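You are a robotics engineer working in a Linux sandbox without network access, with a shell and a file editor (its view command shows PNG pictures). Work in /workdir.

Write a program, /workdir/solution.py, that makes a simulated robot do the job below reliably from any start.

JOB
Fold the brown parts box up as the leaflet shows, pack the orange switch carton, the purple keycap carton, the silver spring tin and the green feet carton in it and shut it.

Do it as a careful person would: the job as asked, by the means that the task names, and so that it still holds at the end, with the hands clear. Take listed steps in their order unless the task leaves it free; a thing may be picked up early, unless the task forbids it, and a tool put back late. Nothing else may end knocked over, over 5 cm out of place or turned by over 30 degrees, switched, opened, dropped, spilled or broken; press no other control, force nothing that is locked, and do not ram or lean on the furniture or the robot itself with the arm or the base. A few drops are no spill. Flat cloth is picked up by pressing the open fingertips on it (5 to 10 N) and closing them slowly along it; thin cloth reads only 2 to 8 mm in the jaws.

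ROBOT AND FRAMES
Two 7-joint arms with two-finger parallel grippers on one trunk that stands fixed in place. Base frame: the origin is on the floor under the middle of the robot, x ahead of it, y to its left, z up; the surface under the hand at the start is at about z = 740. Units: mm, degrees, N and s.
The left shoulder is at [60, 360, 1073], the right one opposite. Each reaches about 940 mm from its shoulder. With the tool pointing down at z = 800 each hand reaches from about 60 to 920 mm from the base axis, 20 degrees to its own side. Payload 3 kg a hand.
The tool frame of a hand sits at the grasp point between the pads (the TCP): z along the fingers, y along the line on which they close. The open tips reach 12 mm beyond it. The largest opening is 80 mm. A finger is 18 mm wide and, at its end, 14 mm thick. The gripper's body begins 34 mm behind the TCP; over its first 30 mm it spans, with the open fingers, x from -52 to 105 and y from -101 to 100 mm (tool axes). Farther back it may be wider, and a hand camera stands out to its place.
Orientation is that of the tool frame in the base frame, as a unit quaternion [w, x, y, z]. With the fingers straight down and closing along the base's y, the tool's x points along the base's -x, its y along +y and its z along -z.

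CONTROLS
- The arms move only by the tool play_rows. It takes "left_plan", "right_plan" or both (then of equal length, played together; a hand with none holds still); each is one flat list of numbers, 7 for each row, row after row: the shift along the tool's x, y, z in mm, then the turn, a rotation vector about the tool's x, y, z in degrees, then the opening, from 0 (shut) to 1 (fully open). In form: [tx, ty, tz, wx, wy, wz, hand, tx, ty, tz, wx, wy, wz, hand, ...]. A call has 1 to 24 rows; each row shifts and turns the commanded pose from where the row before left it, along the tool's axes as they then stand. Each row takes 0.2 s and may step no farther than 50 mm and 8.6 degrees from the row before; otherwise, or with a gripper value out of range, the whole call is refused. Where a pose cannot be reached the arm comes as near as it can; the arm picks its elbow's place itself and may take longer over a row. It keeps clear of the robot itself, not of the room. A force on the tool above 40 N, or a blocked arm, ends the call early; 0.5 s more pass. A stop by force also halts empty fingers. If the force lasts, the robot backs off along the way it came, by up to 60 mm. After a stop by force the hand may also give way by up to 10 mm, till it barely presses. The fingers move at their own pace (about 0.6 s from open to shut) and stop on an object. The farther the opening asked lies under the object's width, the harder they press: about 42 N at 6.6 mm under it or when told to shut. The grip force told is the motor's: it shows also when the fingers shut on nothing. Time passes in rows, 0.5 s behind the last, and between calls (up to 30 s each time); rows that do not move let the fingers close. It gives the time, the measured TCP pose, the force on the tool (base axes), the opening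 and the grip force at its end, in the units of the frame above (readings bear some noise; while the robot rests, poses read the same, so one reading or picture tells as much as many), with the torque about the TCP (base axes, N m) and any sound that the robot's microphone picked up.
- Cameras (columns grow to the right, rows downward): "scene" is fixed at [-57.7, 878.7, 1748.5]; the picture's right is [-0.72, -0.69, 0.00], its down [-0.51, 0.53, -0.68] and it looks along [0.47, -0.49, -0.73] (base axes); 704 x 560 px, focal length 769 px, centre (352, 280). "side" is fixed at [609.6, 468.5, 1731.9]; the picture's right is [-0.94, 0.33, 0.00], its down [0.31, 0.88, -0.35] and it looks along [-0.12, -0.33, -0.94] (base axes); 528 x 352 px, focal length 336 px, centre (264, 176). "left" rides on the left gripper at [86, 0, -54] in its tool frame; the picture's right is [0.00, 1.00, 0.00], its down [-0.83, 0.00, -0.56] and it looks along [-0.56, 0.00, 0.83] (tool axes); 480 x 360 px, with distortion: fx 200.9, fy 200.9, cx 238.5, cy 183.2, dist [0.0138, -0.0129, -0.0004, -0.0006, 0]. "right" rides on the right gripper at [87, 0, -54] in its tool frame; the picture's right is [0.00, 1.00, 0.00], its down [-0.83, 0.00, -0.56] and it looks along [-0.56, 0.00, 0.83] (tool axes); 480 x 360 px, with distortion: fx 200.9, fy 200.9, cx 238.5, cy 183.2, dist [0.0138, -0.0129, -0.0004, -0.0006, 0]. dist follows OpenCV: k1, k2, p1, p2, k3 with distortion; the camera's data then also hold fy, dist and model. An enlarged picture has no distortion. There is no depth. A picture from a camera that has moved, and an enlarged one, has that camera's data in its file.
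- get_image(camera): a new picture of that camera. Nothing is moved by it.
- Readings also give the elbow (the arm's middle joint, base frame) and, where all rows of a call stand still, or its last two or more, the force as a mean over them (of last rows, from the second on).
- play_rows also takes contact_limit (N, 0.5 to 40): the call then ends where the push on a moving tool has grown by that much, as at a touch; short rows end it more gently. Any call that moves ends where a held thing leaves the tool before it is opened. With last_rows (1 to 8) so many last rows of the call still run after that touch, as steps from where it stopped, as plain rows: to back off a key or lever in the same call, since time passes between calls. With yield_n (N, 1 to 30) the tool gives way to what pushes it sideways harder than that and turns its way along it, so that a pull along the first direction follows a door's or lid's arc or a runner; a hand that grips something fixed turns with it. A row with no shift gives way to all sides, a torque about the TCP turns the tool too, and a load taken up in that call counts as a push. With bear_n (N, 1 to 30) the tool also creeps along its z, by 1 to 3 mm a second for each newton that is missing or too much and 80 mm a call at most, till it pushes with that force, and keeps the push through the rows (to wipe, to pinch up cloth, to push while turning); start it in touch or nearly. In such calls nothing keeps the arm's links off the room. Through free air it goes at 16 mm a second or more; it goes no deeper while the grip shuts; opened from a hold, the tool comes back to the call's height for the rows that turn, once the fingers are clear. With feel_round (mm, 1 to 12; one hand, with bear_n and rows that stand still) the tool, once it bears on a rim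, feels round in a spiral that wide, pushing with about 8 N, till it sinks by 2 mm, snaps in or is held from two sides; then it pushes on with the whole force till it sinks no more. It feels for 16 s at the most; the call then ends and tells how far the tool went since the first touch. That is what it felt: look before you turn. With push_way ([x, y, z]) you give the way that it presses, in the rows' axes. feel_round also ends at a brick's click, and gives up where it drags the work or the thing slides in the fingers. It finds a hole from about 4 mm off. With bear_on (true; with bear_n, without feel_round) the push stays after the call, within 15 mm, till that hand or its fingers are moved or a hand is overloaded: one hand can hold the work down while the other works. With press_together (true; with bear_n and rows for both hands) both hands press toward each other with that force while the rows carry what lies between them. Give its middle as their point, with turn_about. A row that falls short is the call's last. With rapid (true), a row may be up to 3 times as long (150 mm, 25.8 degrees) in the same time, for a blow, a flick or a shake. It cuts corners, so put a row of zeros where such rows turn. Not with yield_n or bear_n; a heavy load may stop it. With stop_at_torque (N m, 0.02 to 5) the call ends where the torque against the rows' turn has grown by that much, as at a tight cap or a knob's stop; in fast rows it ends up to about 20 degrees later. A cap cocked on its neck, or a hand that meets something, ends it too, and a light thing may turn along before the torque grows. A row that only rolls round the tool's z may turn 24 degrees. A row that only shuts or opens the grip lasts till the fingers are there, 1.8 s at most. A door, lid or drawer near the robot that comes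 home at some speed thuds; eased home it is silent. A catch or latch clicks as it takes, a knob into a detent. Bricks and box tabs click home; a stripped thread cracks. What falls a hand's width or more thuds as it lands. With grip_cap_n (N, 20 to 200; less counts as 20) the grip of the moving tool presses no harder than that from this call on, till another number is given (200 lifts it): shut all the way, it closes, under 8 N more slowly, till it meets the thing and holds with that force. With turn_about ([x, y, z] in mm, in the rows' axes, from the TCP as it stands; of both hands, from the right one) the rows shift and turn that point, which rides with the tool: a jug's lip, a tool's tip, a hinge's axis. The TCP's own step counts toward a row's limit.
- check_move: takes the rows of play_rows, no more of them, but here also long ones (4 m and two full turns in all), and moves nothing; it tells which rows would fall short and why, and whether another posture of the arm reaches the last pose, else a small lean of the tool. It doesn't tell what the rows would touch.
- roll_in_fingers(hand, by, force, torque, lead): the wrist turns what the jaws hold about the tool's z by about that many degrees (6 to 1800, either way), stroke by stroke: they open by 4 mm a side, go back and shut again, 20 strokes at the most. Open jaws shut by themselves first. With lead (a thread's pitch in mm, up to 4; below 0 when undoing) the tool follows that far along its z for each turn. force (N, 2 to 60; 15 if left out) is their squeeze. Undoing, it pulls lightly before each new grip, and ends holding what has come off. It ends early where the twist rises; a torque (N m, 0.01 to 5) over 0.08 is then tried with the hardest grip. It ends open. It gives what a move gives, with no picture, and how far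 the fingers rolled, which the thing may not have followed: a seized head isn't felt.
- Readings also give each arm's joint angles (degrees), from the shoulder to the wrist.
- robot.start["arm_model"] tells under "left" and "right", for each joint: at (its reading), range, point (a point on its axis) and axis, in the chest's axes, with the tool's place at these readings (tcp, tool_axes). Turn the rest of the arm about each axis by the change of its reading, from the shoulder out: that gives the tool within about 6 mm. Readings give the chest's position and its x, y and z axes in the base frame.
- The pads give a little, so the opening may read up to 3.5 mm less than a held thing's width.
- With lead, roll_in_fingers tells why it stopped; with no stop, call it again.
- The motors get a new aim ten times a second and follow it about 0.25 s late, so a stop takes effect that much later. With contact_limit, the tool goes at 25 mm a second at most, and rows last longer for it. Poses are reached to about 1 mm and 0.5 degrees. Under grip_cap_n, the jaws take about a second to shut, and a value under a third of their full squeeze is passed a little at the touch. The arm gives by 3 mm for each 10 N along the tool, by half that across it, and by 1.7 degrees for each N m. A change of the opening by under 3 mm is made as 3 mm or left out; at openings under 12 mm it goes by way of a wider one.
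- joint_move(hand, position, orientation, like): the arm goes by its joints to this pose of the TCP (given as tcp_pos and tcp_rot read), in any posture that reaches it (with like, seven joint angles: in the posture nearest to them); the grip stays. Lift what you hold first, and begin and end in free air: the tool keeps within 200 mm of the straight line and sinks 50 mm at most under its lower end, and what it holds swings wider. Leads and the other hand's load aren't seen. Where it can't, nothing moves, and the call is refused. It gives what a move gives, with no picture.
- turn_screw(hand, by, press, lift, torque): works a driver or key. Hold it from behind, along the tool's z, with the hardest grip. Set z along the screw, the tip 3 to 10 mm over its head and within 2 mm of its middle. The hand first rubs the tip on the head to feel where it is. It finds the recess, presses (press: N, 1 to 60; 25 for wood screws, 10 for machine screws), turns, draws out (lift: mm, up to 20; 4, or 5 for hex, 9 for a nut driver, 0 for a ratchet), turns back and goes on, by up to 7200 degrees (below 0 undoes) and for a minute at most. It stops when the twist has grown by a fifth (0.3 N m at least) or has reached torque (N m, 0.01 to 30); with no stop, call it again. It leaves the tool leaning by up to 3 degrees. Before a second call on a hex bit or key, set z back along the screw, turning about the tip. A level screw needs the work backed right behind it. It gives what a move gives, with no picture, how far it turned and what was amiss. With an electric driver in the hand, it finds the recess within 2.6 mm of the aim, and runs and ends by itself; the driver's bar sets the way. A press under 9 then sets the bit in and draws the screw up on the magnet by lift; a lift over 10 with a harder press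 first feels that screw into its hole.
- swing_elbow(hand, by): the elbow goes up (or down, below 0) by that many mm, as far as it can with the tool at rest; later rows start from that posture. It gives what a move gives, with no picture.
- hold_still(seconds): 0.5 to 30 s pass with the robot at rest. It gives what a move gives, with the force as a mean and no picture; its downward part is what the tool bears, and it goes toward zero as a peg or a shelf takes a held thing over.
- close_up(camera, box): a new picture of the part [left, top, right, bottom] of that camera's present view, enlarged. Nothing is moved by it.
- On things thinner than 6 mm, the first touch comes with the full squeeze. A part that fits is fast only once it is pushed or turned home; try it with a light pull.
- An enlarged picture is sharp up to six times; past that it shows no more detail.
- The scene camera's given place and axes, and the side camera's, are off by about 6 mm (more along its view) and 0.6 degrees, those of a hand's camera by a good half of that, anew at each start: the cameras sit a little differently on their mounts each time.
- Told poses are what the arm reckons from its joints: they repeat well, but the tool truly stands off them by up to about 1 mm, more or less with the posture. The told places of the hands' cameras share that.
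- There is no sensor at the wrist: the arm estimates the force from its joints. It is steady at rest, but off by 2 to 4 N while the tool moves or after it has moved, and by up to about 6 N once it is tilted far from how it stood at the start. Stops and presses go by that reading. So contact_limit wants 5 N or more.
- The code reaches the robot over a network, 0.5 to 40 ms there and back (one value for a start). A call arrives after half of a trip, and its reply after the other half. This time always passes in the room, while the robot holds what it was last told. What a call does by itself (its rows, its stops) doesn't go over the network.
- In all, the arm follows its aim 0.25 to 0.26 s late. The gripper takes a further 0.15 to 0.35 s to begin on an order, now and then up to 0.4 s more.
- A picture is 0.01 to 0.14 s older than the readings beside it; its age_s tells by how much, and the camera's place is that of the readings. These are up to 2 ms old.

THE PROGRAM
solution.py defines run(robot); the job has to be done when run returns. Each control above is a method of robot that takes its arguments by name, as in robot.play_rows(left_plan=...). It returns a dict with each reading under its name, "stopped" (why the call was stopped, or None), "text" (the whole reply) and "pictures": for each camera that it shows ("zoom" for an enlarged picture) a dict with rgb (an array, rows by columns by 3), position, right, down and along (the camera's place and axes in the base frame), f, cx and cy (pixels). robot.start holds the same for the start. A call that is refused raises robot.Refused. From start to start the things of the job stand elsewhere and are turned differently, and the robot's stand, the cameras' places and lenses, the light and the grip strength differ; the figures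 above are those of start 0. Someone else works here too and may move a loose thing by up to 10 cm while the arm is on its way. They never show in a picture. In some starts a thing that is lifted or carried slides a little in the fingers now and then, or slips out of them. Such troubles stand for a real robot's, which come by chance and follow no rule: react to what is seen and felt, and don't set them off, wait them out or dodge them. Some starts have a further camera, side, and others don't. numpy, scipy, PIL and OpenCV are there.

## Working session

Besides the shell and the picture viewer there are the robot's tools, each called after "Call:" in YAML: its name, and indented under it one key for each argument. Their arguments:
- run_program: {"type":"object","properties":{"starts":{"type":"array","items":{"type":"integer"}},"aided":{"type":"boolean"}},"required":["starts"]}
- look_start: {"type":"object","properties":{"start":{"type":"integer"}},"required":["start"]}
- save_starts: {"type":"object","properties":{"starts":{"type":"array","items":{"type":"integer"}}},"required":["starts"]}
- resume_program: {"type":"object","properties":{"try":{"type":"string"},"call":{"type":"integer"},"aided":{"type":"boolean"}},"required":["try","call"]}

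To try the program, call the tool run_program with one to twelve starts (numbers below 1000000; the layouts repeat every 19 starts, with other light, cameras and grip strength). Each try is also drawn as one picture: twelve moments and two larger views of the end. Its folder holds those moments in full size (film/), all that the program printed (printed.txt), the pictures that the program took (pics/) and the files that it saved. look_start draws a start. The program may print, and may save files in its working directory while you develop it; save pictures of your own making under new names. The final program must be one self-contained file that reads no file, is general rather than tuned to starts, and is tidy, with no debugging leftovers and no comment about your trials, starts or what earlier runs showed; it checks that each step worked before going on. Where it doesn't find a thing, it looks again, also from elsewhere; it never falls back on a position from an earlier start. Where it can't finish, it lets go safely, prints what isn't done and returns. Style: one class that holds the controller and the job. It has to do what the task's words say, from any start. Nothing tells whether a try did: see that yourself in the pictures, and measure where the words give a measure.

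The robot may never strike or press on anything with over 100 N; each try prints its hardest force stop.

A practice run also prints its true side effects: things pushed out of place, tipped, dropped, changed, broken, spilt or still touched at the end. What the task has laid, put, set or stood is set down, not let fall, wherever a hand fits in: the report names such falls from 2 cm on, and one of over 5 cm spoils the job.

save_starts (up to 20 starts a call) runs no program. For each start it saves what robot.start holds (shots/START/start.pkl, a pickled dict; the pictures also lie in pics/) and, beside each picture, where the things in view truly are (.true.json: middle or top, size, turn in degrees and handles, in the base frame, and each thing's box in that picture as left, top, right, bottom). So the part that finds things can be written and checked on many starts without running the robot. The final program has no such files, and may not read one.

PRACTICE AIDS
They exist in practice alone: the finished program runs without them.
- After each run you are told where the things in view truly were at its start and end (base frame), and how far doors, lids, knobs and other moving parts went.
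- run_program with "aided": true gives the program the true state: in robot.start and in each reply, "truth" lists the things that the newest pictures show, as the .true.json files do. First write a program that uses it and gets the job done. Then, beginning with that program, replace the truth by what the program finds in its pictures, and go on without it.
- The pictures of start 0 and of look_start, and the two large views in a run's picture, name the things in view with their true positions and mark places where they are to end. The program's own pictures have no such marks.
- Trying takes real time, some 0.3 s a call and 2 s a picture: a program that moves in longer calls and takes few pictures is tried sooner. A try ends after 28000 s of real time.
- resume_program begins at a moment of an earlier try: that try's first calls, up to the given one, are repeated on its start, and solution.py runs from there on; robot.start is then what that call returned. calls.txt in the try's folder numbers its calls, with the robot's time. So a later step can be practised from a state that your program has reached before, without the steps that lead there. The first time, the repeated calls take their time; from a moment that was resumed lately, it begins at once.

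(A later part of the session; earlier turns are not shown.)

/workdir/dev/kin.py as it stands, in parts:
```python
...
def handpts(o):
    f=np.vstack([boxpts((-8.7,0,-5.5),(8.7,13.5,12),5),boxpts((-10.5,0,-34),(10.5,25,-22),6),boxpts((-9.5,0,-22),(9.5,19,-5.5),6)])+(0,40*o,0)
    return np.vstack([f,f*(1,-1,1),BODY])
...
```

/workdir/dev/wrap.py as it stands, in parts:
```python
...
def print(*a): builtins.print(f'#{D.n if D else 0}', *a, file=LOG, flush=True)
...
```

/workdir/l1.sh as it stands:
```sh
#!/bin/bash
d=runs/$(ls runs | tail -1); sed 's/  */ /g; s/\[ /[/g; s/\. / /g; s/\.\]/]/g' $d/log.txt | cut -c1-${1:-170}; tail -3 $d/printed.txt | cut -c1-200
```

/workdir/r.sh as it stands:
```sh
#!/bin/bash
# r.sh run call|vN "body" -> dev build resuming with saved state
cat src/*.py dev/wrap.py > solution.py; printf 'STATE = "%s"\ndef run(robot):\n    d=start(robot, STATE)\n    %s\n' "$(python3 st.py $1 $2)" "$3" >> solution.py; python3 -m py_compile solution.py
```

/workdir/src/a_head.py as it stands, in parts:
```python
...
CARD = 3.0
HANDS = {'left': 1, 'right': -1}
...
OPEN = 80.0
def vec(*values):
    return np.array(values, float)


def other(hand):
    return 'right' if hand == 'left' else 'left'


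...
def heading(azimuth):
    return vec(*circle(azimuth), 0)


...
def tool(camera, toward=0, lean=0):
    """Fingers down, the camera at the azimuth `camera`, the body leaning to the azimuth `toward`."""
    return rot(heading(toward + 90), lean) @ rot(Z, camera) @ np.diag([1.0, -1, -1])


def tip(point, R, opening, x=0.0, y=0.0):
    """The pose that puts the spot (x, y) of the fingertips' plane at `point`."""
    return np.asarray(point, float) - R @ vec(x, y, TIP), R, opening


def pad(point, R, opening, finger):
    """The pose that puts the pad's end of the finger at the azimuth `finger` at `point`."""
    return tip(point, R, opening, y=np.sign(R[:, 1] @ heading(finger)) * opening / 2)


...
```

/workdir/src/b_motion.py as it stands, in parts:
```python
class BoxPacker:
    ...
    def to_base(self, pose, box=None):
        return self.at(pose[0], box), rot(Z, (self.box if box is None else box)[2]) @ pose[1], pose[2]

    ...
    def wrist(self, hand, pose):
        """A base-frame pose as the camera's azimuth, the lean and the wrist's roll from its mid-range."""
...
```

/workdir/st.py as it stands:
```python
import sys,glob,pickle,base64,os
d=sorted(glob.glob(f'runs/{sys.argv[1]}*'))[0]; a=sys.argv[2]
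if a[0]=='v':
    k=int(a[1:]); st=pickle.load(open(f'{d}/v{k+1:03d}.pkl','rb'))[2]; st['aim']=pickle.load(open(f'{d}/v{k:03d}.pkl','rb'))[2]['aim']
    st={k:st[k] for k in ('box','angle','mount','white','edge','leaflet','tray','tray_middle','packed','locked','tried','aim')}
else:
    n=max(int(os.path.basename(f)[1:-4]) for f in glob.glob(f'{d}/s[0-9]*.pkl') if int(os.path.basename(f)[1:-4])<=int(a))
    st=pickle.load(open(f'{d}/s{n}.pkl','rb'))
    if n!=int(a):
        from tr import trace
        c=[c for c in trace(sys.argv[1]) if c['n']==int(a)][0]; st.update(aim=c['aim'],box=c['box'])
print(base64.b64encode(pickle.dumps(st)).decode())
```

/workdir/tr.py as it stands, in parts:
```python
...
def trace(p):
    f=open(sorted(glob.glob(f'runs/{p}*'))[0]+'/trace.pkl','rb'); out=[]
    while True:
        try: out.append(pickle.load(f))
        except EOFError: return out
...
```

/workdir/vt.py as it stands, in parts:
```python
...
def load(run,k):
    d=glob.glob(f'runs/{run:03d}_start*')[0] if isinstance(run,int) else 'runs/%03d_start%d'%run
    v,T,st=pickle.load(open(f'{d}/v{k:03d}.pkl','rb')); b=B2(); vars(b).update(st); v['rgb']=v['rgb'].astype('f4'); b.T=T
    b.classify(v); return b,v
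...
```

Call:
resume_program:
  try: "083_start0"
  call: 225
  aided: true

```text
start 0: the program ran to its end; ended at 426 s after 14 calls; force stops 0; side effects: parts box left side is still touched; picture: runs/085_start0/film.png
truly, at the start (base frame, mm): brown parts box middle [546.0, 277.0, 741.0], turned -4.0 degrees; orange switch carton middle [519.0, -182.0, 754.0], turned 157.0 degrees; brown parts box inside top [546.0, 278.0, 743.0], turned -4.0 degrees; purple keycap carton middle [467.0, -73.0, 753.0], turned 150.0 degrees; silver spring tin middle [557.0, -116.0, 753.0], turned 154.0 degrees; green feet carton middle [429.0, -139.0, 753.0], turned 160.0 degrees; brown parts box front wall middle [540.0, 191.0, 741.0], turned to -0.0 degrees (shut 90.0, open 0.0); brown parts box wall top middle [538.0, 163.0, 741.0], turned to -0.0 degrees (shut 90.0, open 0.0); brown parts box left side middle [425.0, 285.0, 741.0], turned to 0.0 degrees (shut 90.0, open 0.0); brown parts box inner wall middle [536.0, 135.0, 741.0], turned to -0.0 degrees (shut 90.0, open 0.0); brown parts box left front ear middle [419.0, 198.0, 741.0], turned to -0.0 degrees (shut 90.0, open 0.0); brown parts box back wall middle [552.0, 363.0, 741.0], turned to -0.0 degrees (shut 90.0, open 0.0); brown parts box right side middle [667.0, 268.0, 741.0], turned to 0.0 degrees (shut 90.0, open 0.0); brown parts box right front ear middle [660.0, 181.0, 741.0], turned to -0.0 degrees (shut 90.0, open 0.0); brown parts box left back ear middle [431.0, 371.0, 741.0], turned to 0.0 degrees (shut 90.0, open 0.0); brown parts box right back ear middle [673.0, 353.0, 741.0], turned to 0.0 degrees (shut 90.0, open 0.0)
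truly, at the end (base frame, mm): brown parts box middle [494.0, 199.0, 742.0], turned -89.0 degrees; orange switch carton middle [519.0, -182.0, 754.0], turned 157.0 degrees; brown parts box inside top [496.0, 199.0, 743.0], turned -89.0 degrees; purple keycap carton middle [467.0, -73.0, 753.0], turned 150.0 degrees; silver spring tin middle [557.0, -116.0, 753.0], turned 154.0 degrees; green feet carton middle [429.0, -139.0, 753.0], turned 160.0 degrees; brown parts box right front ear middle [437.0, 130.0, 767.0], turned to 89.6 degrees (shut 90.0, open 0.0); brown parts box left side middle [492.0, 296.0, 766.0], turned to 88.4 degrees (shut 90.0, open 0.0); brown parts box front wall middle [432.0, 198.0, 766.0], turned to 89.7 degrees (shut 90.0, open 0.0); brown parts box inner wall middle [439.0, 198.0, 768.0], turned to 106.1 degrees (shut 90.0, open 0.0); brown parts box left back ear middle [553.0, 270.0, 767.0], turned to 84.8 degrees (shut 90.0, open 0.0); brown parts box wall top middle [436.0, 198.0, 792.0], turned to 72.7 degrees (shut 90.0, open 0.0); brown parts box right side middle [496.0, 102.0, 766.0], turned to 88.5 degrees (shut 90.0, open 0.0); brown parts box left front ear middle [434.0, 266.0, 767.0], turned to 89.6 degrees (shut 90.0, open 0.0); brown parts box right back ear middle [556.0, 131.0, 767.0], turned to 85.3 degrees (shut 90.0, open 0.0); brown parts box back wall middle [580.0, 201.0, 742.0], turned to 0.1 degrees (shut 90.0, open 0.0)
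truly, parts that move: brown parts box front wall turns from 90 (shut) to 0 (open) degrees: -0 at the start, -0 to 91.1 on the way, 89.7 at the end; brown parts box wall top turns from 90 (shut) to 0 (open) degrees: -0 at the start, -0 to 93 on the way, 72.7 at the end; brown parts box left side turns from 90 (shut) to 0 (open) degrees: 0 at the start, 0 to 140 on the way, 88.4 at the end; brown parts box inner wall turns from 90 (shut) to 0 (open) degrees: -0 at the start, -0 to 108.5 on the way, 106.1 at the end; brown parts box left front ear turns from 90 (shut) to 0 (open) degrees: -0 at the start, -11.3 to 144.9 on the way, 89.6 at the end; brown parts box back wall turns from 90 (shut) to 0 (open) degrees: -0 at the start, -1 to 0.6 on the way, 0.1 at the end; brown parts box right side turns from 90 (shut) to 0 (open) degrees: 0 at the start, 0 to 138.8 on the way, 88.5 at the end; brown parts box right front ear turns from 90 (shut) to 0 (open) degrees: -0 at the start, -8.9 to 144.7 on the way, 89.6 at the end
```

```bash
cd /workdir; ./l1.sh
```

```text
#1 r [50 -58 4] lag [-0.6 1.7 5.9] 9.0 fw=89.9 wt=71.7 iw=108.5 tab -55.31 4.61
#1 [3.3 0.3 10.8] 41.5
#2 r [50 -58 -3] lag [-0.6 1.7 12.8] 9.0 fw=89.9 wt=71.8 iw=108.4 tab -55.31 4.60
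#2 [9.1 -3.9 26.3] 41.9
#3 r [50 -63 -3] lag [-0.7 6.6 12.8] 9.0 fw=89.9 wt=72.0 iw=108.2 tab -55.30 4.58
#3 [6.7 5.3 23.6] 41.5
#4 r [50 -63 -3] lag [-0.4 6.6 12.9] 9.0 fw=89.9 wt=72.1 iw=108.1 tab -55.30 4.57
#4 [0.2 -0 -0.1] 26.1
#5 r [50 -63 -3] lag [-0.4 6.6 12.9] 9.2 fw=89.9 wt=72.2 iw=108.0 tab -55.29 4.56
#5 [0.1 0.3 -0.1] 9.4
#6 r [50 -63 -3] lag [-0.8 7 12.8] 10.4 fw=89.7 wt=72.5 iw=106.3 tab -54.11 4.56
#6 OFF r run [7 0.9 12.8] 0.3
#6 [0.4 0.3 -0.6] 0.3
#7 r [50 -63 -3] lag [-0.8 6.9 12.9] 13.4 fw=89.7 wt=72.7 iw=106.1 tab -54.11 4.54
#7 [0.5 0.1 -0.4] 0.0
```

```bash
cd /workdir; python3 tr.py 085_start0 3 5 t | cut -c1-900
```

```text
#3 run r5 [50 -63 -3] lag[-0.7 6.6 12.8] w9.0 F[7 5 24]
time: 420.6
left_tcp_pos: [507.1, 298.2, 776.8]
left_tcp_rot: [-0.258, -0.007, 0.966, -0.018]
left_wrist_force: [0.7, 1.6, 7.2]
left_mean force: [0.79, 1.6, 7.2]
left_ft_torque: [0.26, -0.08, 0.11]
left_gripper_width: 2.5
left_grip_force: 42.2
left_joint angles: [-2.1, 30.4, 7.9, 123.1, 1.4, 56.4, 5.6]
left_elbow: [291.1, 357.1, 1304.0]
right_tcp_pos: [436.7, 148.0, 761.8]
right_tcp_rot: [-0.003, 0.715, -0.699, 0.001]
right_wrist_force: [5.5, -6.6, 23.6]
right_mean force: [5.63, -6.66, 23.61]
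right_ft_torque: [-0.11, 0.27, 0.17]
right_gripper_width: 9.0
right_grip_force: 41.5
right_joint angles: [40.5, 43.1, 12.9, 106.1, -16.7, 32.3, -27.1]
right_elbow: [256.9, -168.0, 1249.0]
right joints allow a turn about the tool's z of: [190.0, -210.0]
chest position: [-0.4, -0.4, 1072.9]
chest axes: [[1.0, 0.0, 0.0003], [0.0, 1.0, 0.0003], [-0.0003, -0.0003, 1.0]]
#4 run r3 [50 -63 -3] lag[-0.4 6.6 12.9] w9.0 F[0 -0 -0]
time: 422.2
left_tcp_pos: [507.1, 297.9, 776.8]
left_tcp_rot: [-0.259, -0.007, 0.966, -0.019]
left_wrist_force: [0.4, 0.7, 8.0]
left_mean force: [0.39, 0.71, 8.01]
left_ft_torque: [0.28, 0.01, 0.11]
left_gripper_width: 2.5
left_grip_force: 42.3
left_joint angles: [-2.0, 30.4, 8.0, 123.1, 1.5, 56.4, 5.6]
left_elbow: [290.1, 356.9, 1304.0]
right_tcp_pos: [436.7, 147.7, 761.9]
right_tcp_rot: [-0.003, 0.716, -0.698, 0.0]
right_wrist_force: [0.0, -0.2, -0.1]
right_mean force: [0.07, -0.41, 0.06]
right_ft_torque: [-0.01, 0.07, 0.07]
right_gripper_width: 9.0
right_grip_force: 26.1
right_joint angles: [40.4, 43.0, 13.0, 106.2, -16.7, 32.4, -27.2]
right_elbow: [256.9, -168.0, 1249.0]
right joints allow a turn about the tool's z of: [190.0, -200.0]
chest position: [-0.2, -0.1, 1072.9]
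chest axes: [[1.0, 0.0, 0.0001], [0.0, 1.0, 0.0], [-0.0001, 0.0, 1.0]]
#5 run r3 [50 -63 -3] lag[-0.4 6.6 12.9] w9.2 F[0 0 -0]
time: 423.4
left_tcp_pos: [507.1, 297.9, 776.8]
left_tcp_rot: [-0.259, -0.006, 0.966, -0.019]
left_wrist_force: [0.5, 0.5, 7.9]
left_mean force: [0.37, 0.61, 8.02]
left_ft_torque: [0.29, 0.02, 0.1]
left_gripper_width: 2.5
left_grip_force: 41.9
left_joint angles: [-2.0, 30.4, 8.0, 123.1, 1.5, 56.4, 5.6]
left_elbow: [290.1, 356.9, 1304.0]
right_tcp_pos: [436.7, 147.7, 761.9]
right_tcp_rot: [-0.002, 0.716, -0.698, -0.001]
right_wrist_force: [0.3, -0.1, -0.1]
right_mean force: [0.26, -0.08, -0.18]
right_ft_torque: [-0.02, 0.09, 0.05]
right_gripper_width: 9.2
right_grip_force: 9.4
right_joint angles: [40.3, 43.0, 13.1, 106.2, -16.7, 32.4, -27.2]
right_elbow: [256.9, -168.0, 1249.0]
right joints allow a turn about the tool's z of: [190.0, -200.0]
chest position: [-0.2, -0.1, 1072.9]
chest axes: [[1.0, 0.0, 0.0001], [0.0, 1.0, 0.0], [-0.0001, 0.0, 1.0]]
```

```bash
cd /workdir; ./r.sh 083_start0 225 "verb(('front wall','wall top','inner wall'),('right',))
    d.nudge('right',opening=7.8); d.wait(.5); d.resync('right'); print(d.force('right'), d.readings['right_grip_force'])
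    for k in range(4):
        d.nudge('right',-3*Z,step=1,may_lose=True); print(d.force('right'), d.readings['right_grip_force'])"
```

```text
(no output)
```

Call:
resume_program:
  try: "083_start0"
  call: 225
  aided: true

```text
start 0: the program ran to its end; ended at 423 s after 11 calls; force stops 0; side effects: parts box front is still touched; parts box inner is still touched; parts box left side is still touched; parts box roll is still touched; picture: runs/086_start0/film.png
truly, at the start (base frame, mm): brown parts box middle [546.0, 277.0, 741.0], turned -4.0 degrees; orange switch carton middle [519.0, -182.0, 754.0], turned 157.0 degrees; brown parts box inside top [546.0, 278.0, 743.0], turned -4.0 degrees; purple keycap carton middle [467.0, -73.0, 753.0], turned 150.0 degrees; silver spring tin middle [557.0, -116.0, 753.0], turned 154.0 degrees; green feet carton middle [429.0, -139.0, 753.0], turned 160.0 degrees; brown parts box front wall middle [540.0, 191.0, 741.0], turned to -0.0 degrees (shut 90.0, open 0.0); brown parts box wall top middle [538.0, 163.0, 741.0], turned to -0.0 degrees (shut 90.0, open 0.0); brown parts box left side middle [425.0, 285.0, 741.0], turned to 0.0 degrees (shut 90.0, open 0.0); brown parts box inner wall middle [536.0, 135.0, 741.0], turned to -0.0 degrees (shut 90.0, open 0.0); brown parts box left front ear middle [419.0, 198.0, 741.0], turned to -0.0 degrees (shut 90.0, open 0.0); brown parts box back wall middle [552.0, 363.0, 741.0], turned to -0.0 degrees (shut 90.0, open 0.0); brown parts box right side middle [667.0, 268.0, 741.0], turned to 0.0 degrees (shut 90.0, open 0.0); brown parts box right front ear middle [660.0, 181.0, 741.0], turned to -0.0 degrees (shut 90.0, open 0.0);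 brown parts box left back ear middle [431.0, 371.0, 741.0], turned to 0.0 degrees (shut 90.0, open 0.0); brown parts box right back ear middle [673.0, 353.0, 741.0], turned to 0.0 degrees (shut 90.0, open 0.0)
truly, at the end (base frame, mm): brown parts box middle [494.0, 200.0, 741.0], turned -89.0 degrees; orange switch carton middle [519.0, -182.0, 754.0], turned 157.0 degrees; brown parts box inside top [496.0, 200.0, 743.0], turned -89.0 degrees; purple keycap carton middle [467.0, -73.0, 753.0], turned 150.0 degrees; silver spring tin middle [557.0, -116.0, 753.0], turned 154.0 degrees; green feet carton middle [429.0, -139.0, 753.0], turned 160.0 degrees; brown parts box left side middle [492.0, 297.0, 766.0], turned to 88.7 degrees (shut 90.0, open 0.0); brown parts box right front ear middle [437.0, 130.0, 767.0], turned to 89.6 degrees (shut 90.0, open 0.0); brown parts box front wall middle [432.0, 198.0, 766.0], turned to 89.6 degrees (shut 90.0, open 0.0); brown parts box inner wall middle [439.0, 198.0, 767.0], turned to 99.5 degrees (shut 90.0, open 0.0); brown parts box left back ear middle [553.0, 270.0, 767.0], turned to 84.8 degrees (shut 90.0, open 0.0); brown parts box wall top middle [436.0, 198.0, 791.0], turned to 80.9 degrees (shut 90.0, open 0.0); brown parts box right side middle [496.0, 103.0, 766.0], turned to 88.8 degrees (shut 90.0, open 0.0); brown parts box left front ear middle [434.0, 266.0, 767.0], turned to 89.6 degrees (shut 90.0, open 0.0); brown parts box right back ear middle [556.0, 131.0, 767.0], turned to 85.3 degrees (shut 90.0, open 0.0); brown parts box back wall middle [580.0, 201.0, 741.0], turned to 0.0 degrees (shut 90.0, open 0.0)
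truly, parts that move: brown parts box front wall turns from 90 (shut) to 0 (open) degrees: -0 at the start, -0 to 89.9 on the way, 89.6 at the end; brown parts box wall top turns from 90 (shut) to 0 (open) degrees: -0 at the start, -0 to 80.9 on the way, 80.9 at the end; brown parts box left side turns from 90 (shut) to 0 (open) degrees: 0 at the start, 0 to 88.7 on the way, 88.7 at the end; brown parts box inner wall turns from 90 (shut) to 0 (open) degrees: -0 at the start, -0 to 108.5 on the way, 99.5 at the end; brown parts box left front ear turns from 90 (shut) to 0 (open) degrees: -0 at the start, -0 to 89.6 on the way, 89.6 at the end; brown parts box back wall turns from 90 (shut) to 0 (open) degrees: -0 at the start, -0 to 0.1 on the way, 0 at the end; brown parts box right side turns from 90 (shut) to 0 (open) degrees: 0 at the start, 0 to 88.8 on the way, 88.8 at the end; brown parts box right front ear turns from 90 (shut) to 0 (open) degrees: -0 at the start, -0 to 89.6 on the way, 89.6 at the end
```

```bash
cd /workdir; ./l1.sh
```

```text
#1 r [50 -58 4] lag [-0.4 1.7 5.9] 9.2 fw=89.9 wt=71.8 iw=108.4 tab -55.31 4.60
#2 [0 0.5 -1 ] 9.7
#3 r [49.6 -56.3 6.9] lag [-0.2 0 1.3] 9.5 fw=89.7 wt=77.8 iw=102.6 tab -55.30 3.95
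#3 [2.3 2 12.3] 10.4
#4 r [49.6 -56.3 3.9] lag [-0.7 -0.4 2.9] 9.5 fw=89.6 wt=79.7 iw=100.7 tab -55.26 3.74
#4 [2.7 0.3 17.1] 10.4
#5 HEARD click, click
#5 r [49.6 -56.3 0.9] lag [-0.7 -0.3 5.8] 9.2 fw=89.6 wt=80.2 iw=100.2 tab -55.25 3.69
#5 [4.6 -1.2 22.2] 10.3
#6 r [49.6 -56.3 -2.1] lag [-0.8 -0.3 8.7] 9.5 fw=89.6 wt=80.9 iw=99.5 tab -55.24 3.60
#6 [7.8 -3.1 28.4] 10.5
```

```bash
cd /workdir; python3 tr.py 083_start0 243 264; python3 tr.py 083_start0 276 282; grep -n "ltfw" runs/083_start0/log.txt | cut -c1-200
```

```text
#243 press_tabs r5 [50 -58 10] lag[-0.1 0.4 0] w26.0 F[-0 3 -1]
#244 press_tabs r5 [50 -65 10] lag[-0.7 1.8 0.5] w26.6 F[-2 5 -1]
#245 press_tabs r7 [50 -65 -3] lag[-1.3 2.2 10] w26.0 F[6 1 20]
#246 press_tabs r3 [50 -65 -3] lag[-1.2 5.1 10.4] w14.8 F[3 5 18]
#247 press_tabs r4 [50 -65 -7] lag[-1.3 5.1 14.4] w14.8 F[6 3 26]
#248 press_tabs r8 [50 -65 10] lag[-0.5 0.7 -0.5] w26.0 F[1 2 -1]
#249 lock_front_wall r8 [50 -59 49] lag[0 0.3 0] w79.8 F[1 1 -1]
#250 unpinch l1 [-97 10 26] lag[-0.3 0.5 0] w2.5 F[0 0 1]
#251 unpinch l1 [-97 10 26] lag[-0.3 0.5 0] w39.5 F[0 0 0]
#252 unpinch l1 [-99 30 61] lag[-1 0.3 0] w39.5 F[0 -0 -0]
#253 rise l1 [-99 30 78] lag[-0.2 0.5 -0.5] w39.5 F[1 0 0]
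#254 hover l16 [-187 50 218] lag[-0.8 -0.2 -0.2] w79.5 F[1 1 -0]
#255 rise r1 [50 -59 77] lag[0.2 0.6 -0.1] w79.8 F[-0 1 -0]
#256 look l6 [-187 50 218] lag[-0.1 0.8 0.1] w79.5 F[2 1 -0] r6 [187 40 218] lag[0 0.2 0.3] w79.8 F[0 -0 -0]
#259 settle joint_move
#260 settle joint_move
#261 hover l16 [-98 27 78] lag[0.1 -0.1 0.2] w47.6 F[-0 0 1]
#264 pinch l3 [-97 10 26] lag[0.1 0.4 -0.2] w47.6 F[0 -0 0]
#276 look l17 [-187 49 218] lag[-0.4 0.5 -0.1] w79.5 F[1 0 1] r17 [187 41 218] lag[-0.6 0.1 0] w79.8 F[0 1 -0]
#279 settle joint_move
#280 settle joint_move
#281 hover l16 [-98 28 78] lag[-0.8 0.4 -0.2] w47.6 F[-0 -2 0]
14:#260 v38 ltfw [492,198,-89]  fw=30/46 wt=1/76 iw=63/37 ls=84
17:#280 v42 ltfw [513,199,-87]  fw=52 wt=48/68 iw=59/40
20:#300 v46 ltfw [535,202,-84]  wt=48/63 iw=58/44
23:#320 v50 ltfw [541,201,-84]  wt=48/69 iw=56/35
```

```bash
cd /workdir; python3 tr.py 083_start0 265 270; python3 tr.py 083_start0 284 290;  ls runs/083_start0/pics | sed -n 1,200p | tr '\n' ' ' | cut -c1-900
```

```text
#265 pinch l1 [-97 10 26] lag[0.2 0.6 -0.4] w2.5 F[0 -1 0]
#266 pinch l2 [-97 10 23] lag[0.1 0.6 2.5] w2.5 F[1 -2 8]
#267 hover r6 [50 -106 89] lag[-0.5 -0.4 0.8] w67.8 F[-0 1 -1]
#268 lock_front_wall r6 [50 -98 44] lag[0.6 -0.3 0.2] w67.8 F[1 1 -1]
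#269 lock_front_wall r24 [50 -47 22] lag[-0.3 -3.7 35.2] w47.9 F[1 -2 2] stopped:stopped in row 18 (right hand): the force on the tool passed its limit
#270 let_go l1 [-97 10 23] lag[-1.1 2.6 2.5] w79.5 F[1 -1 0]
#284 pinch l3 [-97 10 26] lag[-0.6 1 -0.1] w47.6 F[0 1 2]
#285 pinch l1 [-97 10 26] lag[-0.5 0.9 -0.1] w2.5 F[1 1 2]
#286 pinch l2 [-97 10 23] lag[-0.5 1 2.8] w2.5 F[-0 -3 10]
#287 hover r6 [50 -107 89] lag[0.4 0.6 0] w67.8 F[2 0 -2]
#288 lock_front_wall r6 [50 -98 47] lag[0.3 -0.6 0.2] w67.8 F[0 -0 0]
#289 lock_front_wall r24 [50 -46 23] lag[-1 0.2 34.1] w44.0 F[1 -1 2] stopped:stopped in row 20 (right hand): the force on the tool passed its limit
#290 let_go l1 [-97 10 23] lag[-0.5 2.5 2.4] w80.1 F[0 0 1]
000_left.json 000_left.png 000_right.json 000_right.png 000_scene.json 000_scene.png 000_side.json 000_side.png 002_left.json 002_left.png 003_right.json 003_right.png 008_left.json 008_left.png 009_right.json 009_right.png 012_left.json 012_left.png 013_right.json 013_right.png 017_left.json 017_left.png 018_right.json 018_right.png 031_left.json 031_left.png 032_right.json 032_right.png 039_left.json 039_left.png 040_right.json 040_right.png 086_left.json 086_left.png 087_right.json 087_right.png 094_left.json 094_left.png 095_right.json 095_right.png 107_left.json 107_left.png 108_right.json 108_right.png 114_left.json 114_left.png 115_right.json 115_right.png 155_left.json 155_left.png 156_right.json 156_right.png 161_left.json 161_left.png 162_right.json 162_right.png 192_left.json 192_left.png 193_right.json 193_right.png 198_left.json 198_left.png 199_right.json 199_right.png 228_
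```

```bash
cd /workdir; python3 - <<'E'
import json,glob,pickle,numpy as np
for k in range(19):
    T={}
    for f in glob.glob(f'shots/{k}/pics/*.true.json')+glob.glob(f'shots/{k}/*.true.json'):
        j=json.load(open(f)); j=j if isinstance(j,list) else j.get('things',j)
        for t in j: T[t['name']]=t
    b=T['brown parts box']; x,y=b['centre'][:2]
    P=np.array([T[n]['centre'][:2] for n in T if 'brown' not in n and ('carton' in n or 'tin' in n)])
    print(k,int(x),int(y),int(b['yaw']),'dL %d dR %d'%(np.hypot(x-60,y-360),np.hypot(x-60,y+360)),'parts',P.mean(0).round(), 'maxR %d'%np.hypot(P[:,0]-60,P[:,1]+360).max())
E
cat runs/083_start5/log.txt | cut -c1-170 | head -30; cat runs/083_start2/log.txt | cut -c1-170 | head -20
```

```text
0 546 277 -4 dL 493 dR 801 parts [ 493. -128.] maxR 553
1 487 188 44 dL 460 dR 694 parts [ 474. -144.] maxR 531
2 544 262 -35 dL 493 dR 788 parts [ 572. -151.] maxR 612
3 557 257 -7 dL 507 dR 792 parts [ 407. -200.] maxR 443
4 554 134 -78 dL 543 dR 698 parts [ 498. -202.] maxR 525
5 642 201 -47 dL 603 dR 808 parts [ 642. -206.] maxR 666
6 581 241 57 dL 534 dR 795 parts [ 692. -182.] maxR 721
7 555 113 -99 dL 553 dR 684 parts [ 596. -187.] maxR 603
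8 525 262 -41 dL 475 dR 776 parts [ 492. -170.] maxR 522
9 470 262 -133 dL 421 dR 744 parts [ 460. -188.] maxR 489
10 512 193 0 dL 481 dR 714 parts [ 433. -236.] maxR 451
11 491 319 23 dL 432 dR 804 parts [ 516. -144.] maxR 564
12 597 182 -14 dL 565 dR 762 parts [ 530. -174.] maxR 559
13 464 283 -43 dL 411 dR 759 parts [ 438. -172.] maxR 463
14 526 215 -62 dL 488 dR 740 parts [ 482. -108.] maxR 539
15 456 42 -15 dL 507 dR 564 parts [ 505. -268.] maxR 509
16 435 203 -80 dL 406 dR 676 parts [ 477. -106.] maxR 542
17 484 248 44 dL 438 dR 741 parts [ 440. -166.] maxR 476
18 544 266 169 dL 493 dR 791 parts [ 430. -194.] maxR 445
#15 v8 survey [641,201,-47] 
#15 table 395.0 975.0 -100.0 [ 660. -225.]
#17 KEY [('right hand out of reach, approached as far as the arm can', 'row 10 (row 10: the arm is stretched; short by 7.0 mm and 2.0 degrees)')]
#17 raise a side: right hand out of reach, approached as far as the arm can row 10 (row 10: the arm is stretched; short by 7.0 mm and 2.0 degrees)
#28 v10 ras [642,201,-48] 
#30 raise a side: right hand out of reach, approached as far as the arm can row 7 (row 7: the arm is stretched; short by 10.0 mm and 2.0 degrees)
#41 v12 ras [642,202,-48] 
#43 raise a side: right hand out of reach, approached as far as the arm can row 7 (row 7: the arm is stretched; short by 10.0 mm and 2.0 degrees)
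#54 v14 ras [642,202,-48] 
#55 raise a side: right hand out of reach, approached as far as the arm can row 7 (row 7: the arm is stretched; short by 6.0 mm and 1.0 degrees)
#59 while letting go: right hand out of reach, approached as far as the arm can row 4 (row 4: the arm is stretched; short by 10.0 mm and 0.0 degrees)
#64 v16 ras [642,201,-47] 
#66 raise a side: right hand out of reach, approached as far as the arm can row 7 (row 7: the arm is stretched; short by 10.0 mm and 2.0 degrees)
#77 v18 ras [642,202,-47] 
#78 raise a side: right hand out of reach, approached as far as the arm can row 7 (row 7: the arm is stretched; short by 6.0 mm and 1.0 degrees)
#82 while letting go: right hand out of reach, approached as far as the arm can row 4 (row 4: the arm is stretched; short by 10.0 mm and 0.0 degrees)
#87 v20 ras [642,201,-47] 
#89 Stopped: could not raise a side. Not done: fold the box, pack the orange switch carton, pack the purple keycap carton, pack the silver spring tin, pack the green feet
#15 v8 survey [543,262,-35] 
#15 table 345.0 940.0 -25.0 [ 565. -145.]
#20 KEY [('right hand out of reach, approached as far as the arm can', 'row 2 (row 2: the arm is stretched; short by 23.0 mm and 0.0 degrees)')]
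#20 raise a side: right hand out of reach, approached as far as the arm can row 2 (row 2: the arm is stretched; short by 23.0 mm and 0.0 degrees)
#31 v12 ras [543,262,-35] 
#39   OFF r pin [-2.4 -2.4 14.1] 0.6
#39   lift l ls 90
#61   OFF r pin [ 1.6  1.3 14.1] 0.4
#64 KEY [('left hand out of reach, approached as far as the arm can', 'row 15 (row 15: the arm would meet the other arm; short by 5.0 mm and 0.0 degrees)')]
#64 raise a side: left hand out of reach, approached as far as the arm can row 15 (row 15: the arm would meet the other arm; short by 5.0 mm and 0.0 degrees)
#68   OFF r let_go [ 1.5  0.8 14.5] 0.3
#71 looking at the box: left hand out of reach, approached as far as the arm can row 3 (row 3: joint 6, 7 at its end (1 is at the shoulder); short by 25.0 mm and 6.0 degr
#73 while letting go: left hand out of reach, approached as far as the arm can row 2 (row 2: joint 6, 7 at its end (1 is at the shoulder); short by 9.0 mm and 1.0 degrees
#74 while letting go: left hand out of reach, approached as far as the arm can row 2 (row 2: joint 6, 7 at its end (1 is at the shoulder); short by 9.0 mm and 1.0 degrees
#78 looking at the box: left hand out of reach, approached as far as the arm can row 1 (row 1: joint 6, 7 at its end (1 is at the shoulder); short by 22.0 mm and 6.0 degr
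#80 while letting go: left hand out of reach, approached as far as the arm can row 2 (row 2: joint 6, 7 at its end (1 is at the shoulder); short by 9.0 mm and 1.0 degrees
#81 while letting go: left hand out of reach, approached as far as the arm can row 2 (row 2: joint 6, 7 at its end (1 is at the shoulder); short by 9.0 mm and 1.0 degrees
#83 looking at the box: left hand out of reach, approached as far as the arm can row 1 (row 1: joint 6, 7 at its end (1 is at the shoulder); short by 7.0 mm and 5.0 degre
#85 while letting go: left hand out of reach, approached as far as the arm can row 2 (row 2: joint 6, 7 at its end (1 is at the shoulder); short by 9.0 mm and 1.0 degrees
#86 while letting go: left hand out of reach, approached as far as the arm can row 2 (row 2: joint 6, 7 at its end (1 is at the shoulder); short by 9.0 mm and 1.0 degrees
```

```bash
cd /workdir; cat > tmp/j.py <<'E'
import sys,numpy as np
sys.path.insert(0,'.')
from tr import *
from scipy.spatial.transform import Rotation as Rot
def reach(hand,p,q):
    R=Rot.from_quat([*q[1:],q[0]]).as_matrix(); z=R[:,2]; d=np.array([60,360 if hand=='left' else -360,1073])-(np.array(p)-207*z)
    h=d@z; rho=np.linalg.norm(d-h*z); return np.hypot(rho-88,h)
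run,h,a,b=sys.argv[1],sys.argv[2],int(sys.argv[3]),int(sys.argv[4])
for c in trace(run):
    r=c['reply']
    if a<=c['n']<=b and c['control']!='get_image' and (h+'_plan' in c['args'] or c['args'].get('hand')==h):
        print(c['n'],c['who'][0],np.array(r[h+'_tcp_pos']).round(),np.array(r[h+'_joint angles']).round().astype(int),'reach %.0f'%reach(h,r[h+'_tcp_pos'],r[h+'_tcp_rot']),*[str(r[k])[8:70] for k in r if 'reach' in k])
E
python3 tmp/j.py 083_start2 left 32 75; python3 tmp/j.py 083_start2 right 16 22;  python3 tmp/j.py 083_start2 right 33 40; python3 tmp/j.py 083_start5 right 16 60 | grep stret
```

```text
32 hover [355. 395. 870.] [ -31  -19   33  174   26   25 -149] reach 209
40 hover [419. 349. 828.] [ -38    3   39  164   -2   12 -122] reach 268
41 lift_edge [451. 326. 758.] [-14  22  10 153 -35   4 -95] reach 317
42 lift_edge [451. 326. 754.] [-12  23   9 153 -35   4 -94] reach 320
43 lift_edge [458. 322. 754.] [-13  23  10 152 -34   5 -94] reach 327
44 lift_edge [467. 315. 781.] [-19  19  19 152 -29  10 -98] reach 328
45 lift_edge [435. 338. 762.] [-13  21   6 158 -34  -4 -98] reach 292
46 lift_edge [436. 337. 758.] [-11  22   5 158 -34  -4 -98] reach 294
47 lift_edge [445. 330. 758.] [-11  22   6 156 -33  -3 -97] reach 304
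48 lift_edge [446. 330. 758.] [-11  22   6 156 -33  -3 -97] reach 304
49 lift_edge [446. 329. 758.] [-12  22   7 156 -33  -2 -97] reach 305
50 lift_edge [462. 319. 790.] [ -22   17   20  155  -29    4 -100] reach 310
51 lift_edge [478. 307. 798.] [ -24   17   23  153  -26    7 -101] reach 323
53 lift_edge [440. 334. 790.] [ -24   15   19  159  -30    2 -102] reach 287
54 hover [370. 383. 829.] [ -46   -5   49  172   28   10 -149] reach 219
62 hover [368. 389. 829.] [ -37   -2   43  167   86    8 -114] reach 193
63 crease [418. 354. 773.] [ -17   21   25  147  120   -1 -150] reach 257
64 crease [465. 321. 792.] [ -24   28   32  132  151  -13 -185] reach 293 row 15: the arm would meet the other arm; short by 5.0 mm and 
65 let_go [465. 321. 792.] [ -24   28   32  132  151  -13 -184] reach 293
66 let_go [465. 321. 807.] [ -28   26   36  132  152  -15 -185] reach 288
67 let_go [465. 321. 877.] [ -52   24   64  133  145  -26 -178] reach 276
71 look [489. 358. 897.] [ -54   27   58  124  156  -33 -209] reach 307 ow 3: joint 6, 7 at its end (1 is at the shoulder); short by 2
72 let_go [489. 358. 897.] [ -54   27   58  124  156  -33 -209] reach 308
73 let_go [488. 357. 902.] [ -55   26   59  125  157  -33 -209] reach 305 ow 2: joint 6, 7 at its end (1 is at the shoulder); short by 9
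74 let_go [489. 356. 914.] [ -57   24   62  125  158  -33 -210] reach 303 ow 2: joint 6, 7 at its end (1 is at the shoulder); short by 9
17 hover [602. 220. 828.] [  39   74   14   36    2   74 -103] reach 717
20 pin [601. 220. 784.] [  40   83   13   26    2   75 -103] reach 719 ow 2: the arm is stretched; short by 23.0 mm and 0.0 degrees)
33 hover [600. 221. 828.] [  38   73   15   39    0   72 -102] reach 715
36 pin [600. 220. 762.] [  40   85   15   26    0   73 -103] reach 720
37 pin [599. 219. 758.] [  40   85   15   27    0   72 -103] reach 720
38 pin [599. 218. 757.] [  39   82   15   31   -1   70 -103] reach 718
39 pin [599. 218. 757.] [  39   83   15   30   -1   70 -103] reach 719
17 hover [686. 146. 834.] [  33   78    9   29    6   75 -101] reach 719 row 10: the arm is stretched; short by 7.0 mm and 2.0 degrees)
30 hover [686. 142. 834.] [ 33  78   9  28   6  76 -97] reach 719 ow 7: the arm is stretched; short by 10.0 mm and 2.0 degrees)
43 hover [686. 144. 835.] [ 32  77  10  30   6  75 -97] reach 719 ow 7: the arm is stretched; short by 10.0 mm and 2.0 degrees)
55 hover [769.  33. 885.] [ 31  76  -9  23  10  80 -23] reach 719 ow 7: the arm is stretched; short by 6.0 mm and 1.0 degrees)
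59 let_go [768.  32. 930.] [ 29  68  -1  31   3  80 -22] reach 719 ow 4: the arm is stretched; short by 10.0 mm and 0.0 degrees)
```

```bash
cd /workdir; cat src/*.py > tmp/sol.py; cat > tmp/roles.py <<'E'
import sys,numpy as np,itertools
sys.path.insert(0,'tmp'); sys.path.insert(0,'dev')
from sol import *
import kin
from scipy.spatial import cKDTree
L=[(546,277,-4),(487,188,44),(544,262,-35),(557,257,-7),(554,134,-78),(642,201,-47),(581,241,57),(555,113,-99),(525,262,-41),(470,262,-133),(512,193,0),(491,319,23),(597,182,-14),(464,283,-43),(526,215,-62),(456,42,-15),(435,203,-80),(484,248,44),(544,266,169)]
d=BoxPacker.__new__(BoxPacker)
def reach(hand,pose):
    z=pose[1][:,2]; v=vec(60,360*HANDS[hand],1073)-(pose[0]-207*z); h=v@z
    return np.hypot(np.linalg.norm(v-h*z)-88,h)
def pin(s,x,y,dl,lean,flip):
    t=90+90*s+dl
    return tip((-s*x,y+30*heading(t)[1],CARD+2.2),tool(t+flip,t,lean),48)
def work(s,cam):
    o=90-90*s
    return [pad((s*155,0,0),tool(cam,o,2.5),OPEN,o),pad((s*104,0,45),tool(cam,o,6),44,o)],[tip((s*155,4,20),tool(o,o,15),0),tip((s*60,4,22),tool(o,o,15),0)]
def hh(a,b):
    A=kin.handpts(a[2]/80)@a[1].T+a[0]; B=kin.handpts(b[2]/80)@b[1].T+b[0]
    return cKDTree(A).query(B)[0].min()
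if __name__=='__main__':
  for cam in (90,270):
    for dl in (0,30,60,90):
        for flip in (0,180):
            w,c=work(1,cam)
            print(cam,dl,flip,[int(min(hh(pin(1,68,0,dl,l,flip),p) for p in w)) for l in (15,22)],[int(min(hh(pin(1,x,0,dl,15,flip),p) for p in c)) for x in (30,50,68)])
E
python3 tmp/roles.py
```

```text
90 0 0 [29, 39] [22, 41, 59]
90 0 180 [0, 2] [0, 2, 13]
90 30 0 [24, 34] [18, 38, 55]
90 30 180 [1, 1] [1, 2, 18]
90 60 0 [28, 34] [1, 15, 32]
90 60 180 [12, 12] [1, 15, 32]
90 90 0 [3, 10] [0, 2, 17]
90 90 180 [3, 10] [0, 2, 17]
270 0 0 [29, 39] [22, 41, 59]
270 0 180 [0, 2] [0, 2, 13]
270 30 0 [24, 34] [18, 38, 55]
270 30 180 [1, 1] [1, 2, 18]
270 60 0 [28, 34] [1, 15, 32]
270 60 180 [12, 12] [1, 15, 32]
270 90 0 [3, 10] [0, 2, 17]
270 90 180 [3, 10] [0, 2, 17]
```

```bash
cd /workdir; cat > tmp/roles2.py <<'E'
import sys; sys.path.insert(0,'tmp')
from roles import *
def options(box):
    d.box=vec(*box); out=[]
    for s,wk,cam,dl in itertools.product((-1,1),HANDS,(90,270),(0,30,-30,60,-60)):
        h=other(wk); w,c=work(s,cam)
        W=[d.to_base(p) for p in w+c]; H=[d.to_base(pin(s,x,0,dl,15,0)) for x in (68,30 if abs(dl)<40 else 55)]
        rw=[reach(wk,p) for p in W]; rh=[reach(h,p) for p in H]
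        roll=max([abs(d.wrist(wk,p)[2]) for p in W]+[abs(d.wrist(h,p)[2]) for p in H])
        arms=[np.linspace((60,360*HANDS[k]),(p[0]-207*p[1][:,2])[:2],20) for k,p in ((wk,W[3]),(h,H[1]))]
        apart=np.linalg.norm(arms[0][:,None]-arms[1],axis=2).min()
        m=min(min(rw+rh)-340,705-max(rw+rh),3*(155-roll))
        out.append((m,apart,'LR'[s>0],wk[0],cam,dl,int(min(rw+rh)),int(max(rw+rh)),int(roll)))
    return out
if __name__=='__main__':
  for k,b in enumerate(L):
    o=options(b); o.sort(key=lambda r:-(min(r[0],10)*5+min(r[1],230)-abs(r[5])*.3))
    print(k,b,' | '.join('m%d a%d %s%s c%d d%d r%d-%d q%d'%r for r in o[:3]))
E
python3 tmp/roles2.py
```

```text
0 (546, 277, -4) m70 a93 Rl c90 d60 r513-623 q131 | m46 a93 Rl c270 d60 r513-623 q139 | m53 a61 Rl c90 d30 r513-651 q131
1 (487, 188, 44) m88 a208 Rl c90 d60 r428-533 q90 | m30 a201 Lr c90 d60 r372-509 q144 | m32 a201 Lr c270 d60 r372-509 q57
2 (544, 262, -35) m4 a20 Rl c90 d30 r507-672 q153 | m4 a20 Rl c270 d30 r507-672 q153 | m4 a10 Rl c90 d60 r507-642 q153
3 (557, 257, -7) m66 a91 Rl c90 d60 r528-638 q132 | m48 a91 Rl c270 d60 r528-638 q138 | m61 a59 Rl c90 d30 r528-643 q132
4 (554, 134, -78) m41 a203 Ll c90 d0 r381-581 q110 | m41 a203 Ll c270 d0 r381-581 q70 | m71 a203 Rr c90 d0 r411-569 q111
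5 (642, 201, -47) m32 a215 Ll c90 d-60 r372-665 q84 | m32 a215 Ll c270 d-60 r372-665 q96 | m9 a201 Ll c90 d-30 r372-695 q84
6 (581, 241, 57) m53 a212 Rl c90 d60 r495-651 q85 | m87 a207 Lr c90 d60 r434-608 q125 | m94 a207 Lr c270 d60 r434-608 q54
7 (555, 113, -99) m72 a203 Ll c90 d0 r448-547 q130 | m108 a203 Ll c270 d0 r448-547 q52 | m116 a203 Rr c90 d0 r456-525 q89
8 (525, 262, -41) m-7 a212 Rr c90 d-60 r371-712 q140 | m-7 a212 Rr c270 d-60 r371-712 q62 | m-7 a199 Rr c90 d-30 r340-712 q140
9 (470, 262, -133) m59 a197 Ll c270 d60 r399-580 q95 | m21 a177 Rr c90 d30 r361-559 q63 | m21 a177 Rr c270 d30 r361-559 q146
10 (512, 193, 0) m99 a131 Rl c90 d60 r497-603 q121 | m10 a131 Rl c270 d60 r497-603 q151 | m99 a100 Rl c90 d30 r497-603 q121
11 (491, 319, 23) m82 a149 Rl c90 d60 r444-622 q116 | m60 a117 Rl c90 d30 r444-644 q116 | m66 a122 Lr c270 d60 r409-638 q92
12 (597, 182, -14) m8 a91 Rl c90 d60 r582-696 q132 | m8 a91 Rl c270 d60 r582-696 q138 | m8 a59 Rl c90 d30 r585-696 q132
13 (464, 283, -43) m-21 a212 Rr c90 d-60 r318-672 q133 | m-21 a212 Rr c270 d-60 r318-672 q68 | m-13 a7 Rl c90 d0 r419-713 q159
14 (526, 215, -62) m73 a212 Rr c90 d-60 r413-627 q121 | m73 a212 Rr c270 d-60 r413-627 q76 | m39 a199 Rr c90 d-30 r379-627 q121
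15 (456, 42, -15) m54 a140 Rl c90 d60 r394-625 q119 | m21 a123 Rr c270 d30 r361-615 q113 | m0 a156 Rr c270 d0 r339-615 q91
16 (435, 203, -80) m22 a212 Rr c90 d-60 r362-526 q97 | m22 a212 Rr c270 d-60 r362-526 q90 | m-10 a199 Rr c90 d-30 r329-526 q97
17 (484, 248, 44) m77 a200 Rl c90 d60 r417-575 q96 | m19 a190 Lr c90 d60 r364-556 q148 | m24 a190 Lr c270 d60 r364-556 q61
18 (544, 266, 169) m60 a72 Ll c90 d60 r513-624 q134 | m60 a72 Ll c270 d60 r513-624 q134 | m39 a52 Rr c90 d60 r504-665 q125
```

```bash
cd /workdir; python3 tr.py 083_start3 136 142; python3 - <<'E'
from tr import *
import glob
for d in sorted(glob.glob('runs/083*')):
    T=trace(d[5:]); out=[]
    for i,c in enumerate(T):
        if c['who'][0]=='pin' and T[i+1]['who'][0]!='pin':
            h='left' if 'left_plan' in c['args'] else 'right'
            out.append(h[0]+' '+'/'.join('%.0f'%x['reply'][h+'_wrist_force'][2] for x in (T[i-3],T[i-1],c))+' lag%.0f'%(c['reply'][h+'_tcp_pos'][2]-c['aim'][h][0][2]))
    print(d[9:],'|'.join(out))
E
```

```text
#136 hover l3 [-151 0 76] lag[0.1 0.1 0.3] w79.6 F[0 -1 -1]
#137 lift_edge l3 [-112 -0 7] lag[-0.9 -0.4 -0.4] w79.6 F[-0 -0 -1]
#138 lift_edge l7 [-112 -0 0] lag[-0.6 0 1.9] w79.5 F[-0 0 2]
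#139 lift_edge l12 [-101 -0 1] lag[-4.8 -0 1] w80.0 F[-14 -1 1]
#140 lift_edge l13 [-91 -0 31] lag[-1.8 0 0.4] w80.0 F[-6 -0 -0]
#141 lift_edge l10 [-131 -0 10] lag[34 -0.2 20.2] w79.6 F[-0 0 -2] stopped:stopped in row 3 (right hand): the force on the tool passed its limit 
#142 let_go l1 [-98 -0 30] lag[-0 0.3 0.2] w79.6 F[-1 0 -0]
start0 r -1/16/23 lag13|r 1/14/23 lag14|r -0/18/23 lag12|r 0/16/24 lag14
start10 l 2/24/27 lag10|l 1/25/26 lag9|l 1/26/27 lag9|l 2/25/25 lag10|r 1/18/24 lag13|r 3/17/26 lag14|l 2/20/27 lag12|l 1/22/24 lag10Traceback (most recent call last):
  File "<stdin>", line 8, in <module>
  File "<stdin>", line 8, in <genexpr>
KeyError: 'right_wrist_force'
```

```bash
cd /workdir; python3 - <<'E'
from tr import *
T=trace('083_start3')
for c in T:
    if 128<=c['n']<=141 and c['control']=='play_rows': r=c['reply']; print(c['n'],c['who'][0],r['right_wrist_force'],r['right_tcp_pos'],np.round(r['right_joint angles']),np.round(c['aim']['right'][0]),r['left_tcp_pos'])
E
```

```text
128 hover [2.2, 2.2, -0.2] [535.1, 9.7, 969.4] [ 30.  13.   6. 121.  17.  39. -67.] [535.  10. 970.] [491.2, 431.2, 870.0]
129 hover [-0.1, -0.5, 0.8] [489.6, 129.3, 827.7] [ 42.  34.   7. 112.  16.  24. -57.] [490. 130. 828.] [491.0, 430.9, 870.0]
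132 pin [1.0, 0.9, 0.7] [490.1, 129.5, 760.4] [ 41.  43.   8. 109.  16.  18. -59.] [490. 130. 761.] [490.9, 430.8, 870.2]
133 pin [2.5, 0.1, 4.2] [489.9, 130.2, 757.1] [ 41.  44.   8. 109.  16.  18. -59.] [490. 130. 756.] [491.2, 430.7, 870.0]
134 pin [-0.3, -3.2, 19.2] [490.8, 130.8, 756.7] [ 41.  44.   8. 109.  16.  18. -59.] [490. 130. 748.] [491.2, 430.6, 870.3]
135 pin [-3.0, -5.7, 25.8] [490.9, 130.9, 756.6] [ 41.  44.   8. 108.  16.  18. -59.] [490. 130. 745.] [491.0, 430.6, 870.4]
136 hover [-2.3, -4.8, 25.3] [491.0, 131.0, 756.6] [ 41.  44.   8. 108.  16.  18. -59.] [490. 130. 745.] [491.0, 352.1, 828.3]
137 lift_edge [-2.1, -3.9, 24.9] [491.1, 131.1, 756.6] [ 41.  44.   8. 108.  16.  18. -59.] [490. 130. 745.] [490.4, 314.1, 758.3]
138 lift_edge [-1.7, -4.4, 25.1] [491.2, 131.2, 756.6] [ 41.  44.   8. 108.  16.  18. -59.] [490. 130. 745.] [490.8, 313.8, 754.1]
139 lift_edge [-1.5, -4.9, 25.1] [491.3, 131.1, 756.5] [ 41.  44.   8. 108.  16.  18. -59.] [490. 130. 745.] [490.7, 307.5, 754.1]
140 lift_edge [-1.3, -4.8, 24.9] [491.4, 131.0, 756.5] [ 41.  44.   8. 108.  16.  18. -59.] [490. 130. 745.] [490.7, 294.0, 783.2]
141 lift_edge [1.1, 0.5, 2.4] [491.5, 131.6, 757.0] [ 41.  44.   8. 108.  16.  18. -58.] [490. 130. 745.] [490.5, 299.0, 782.4]
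```

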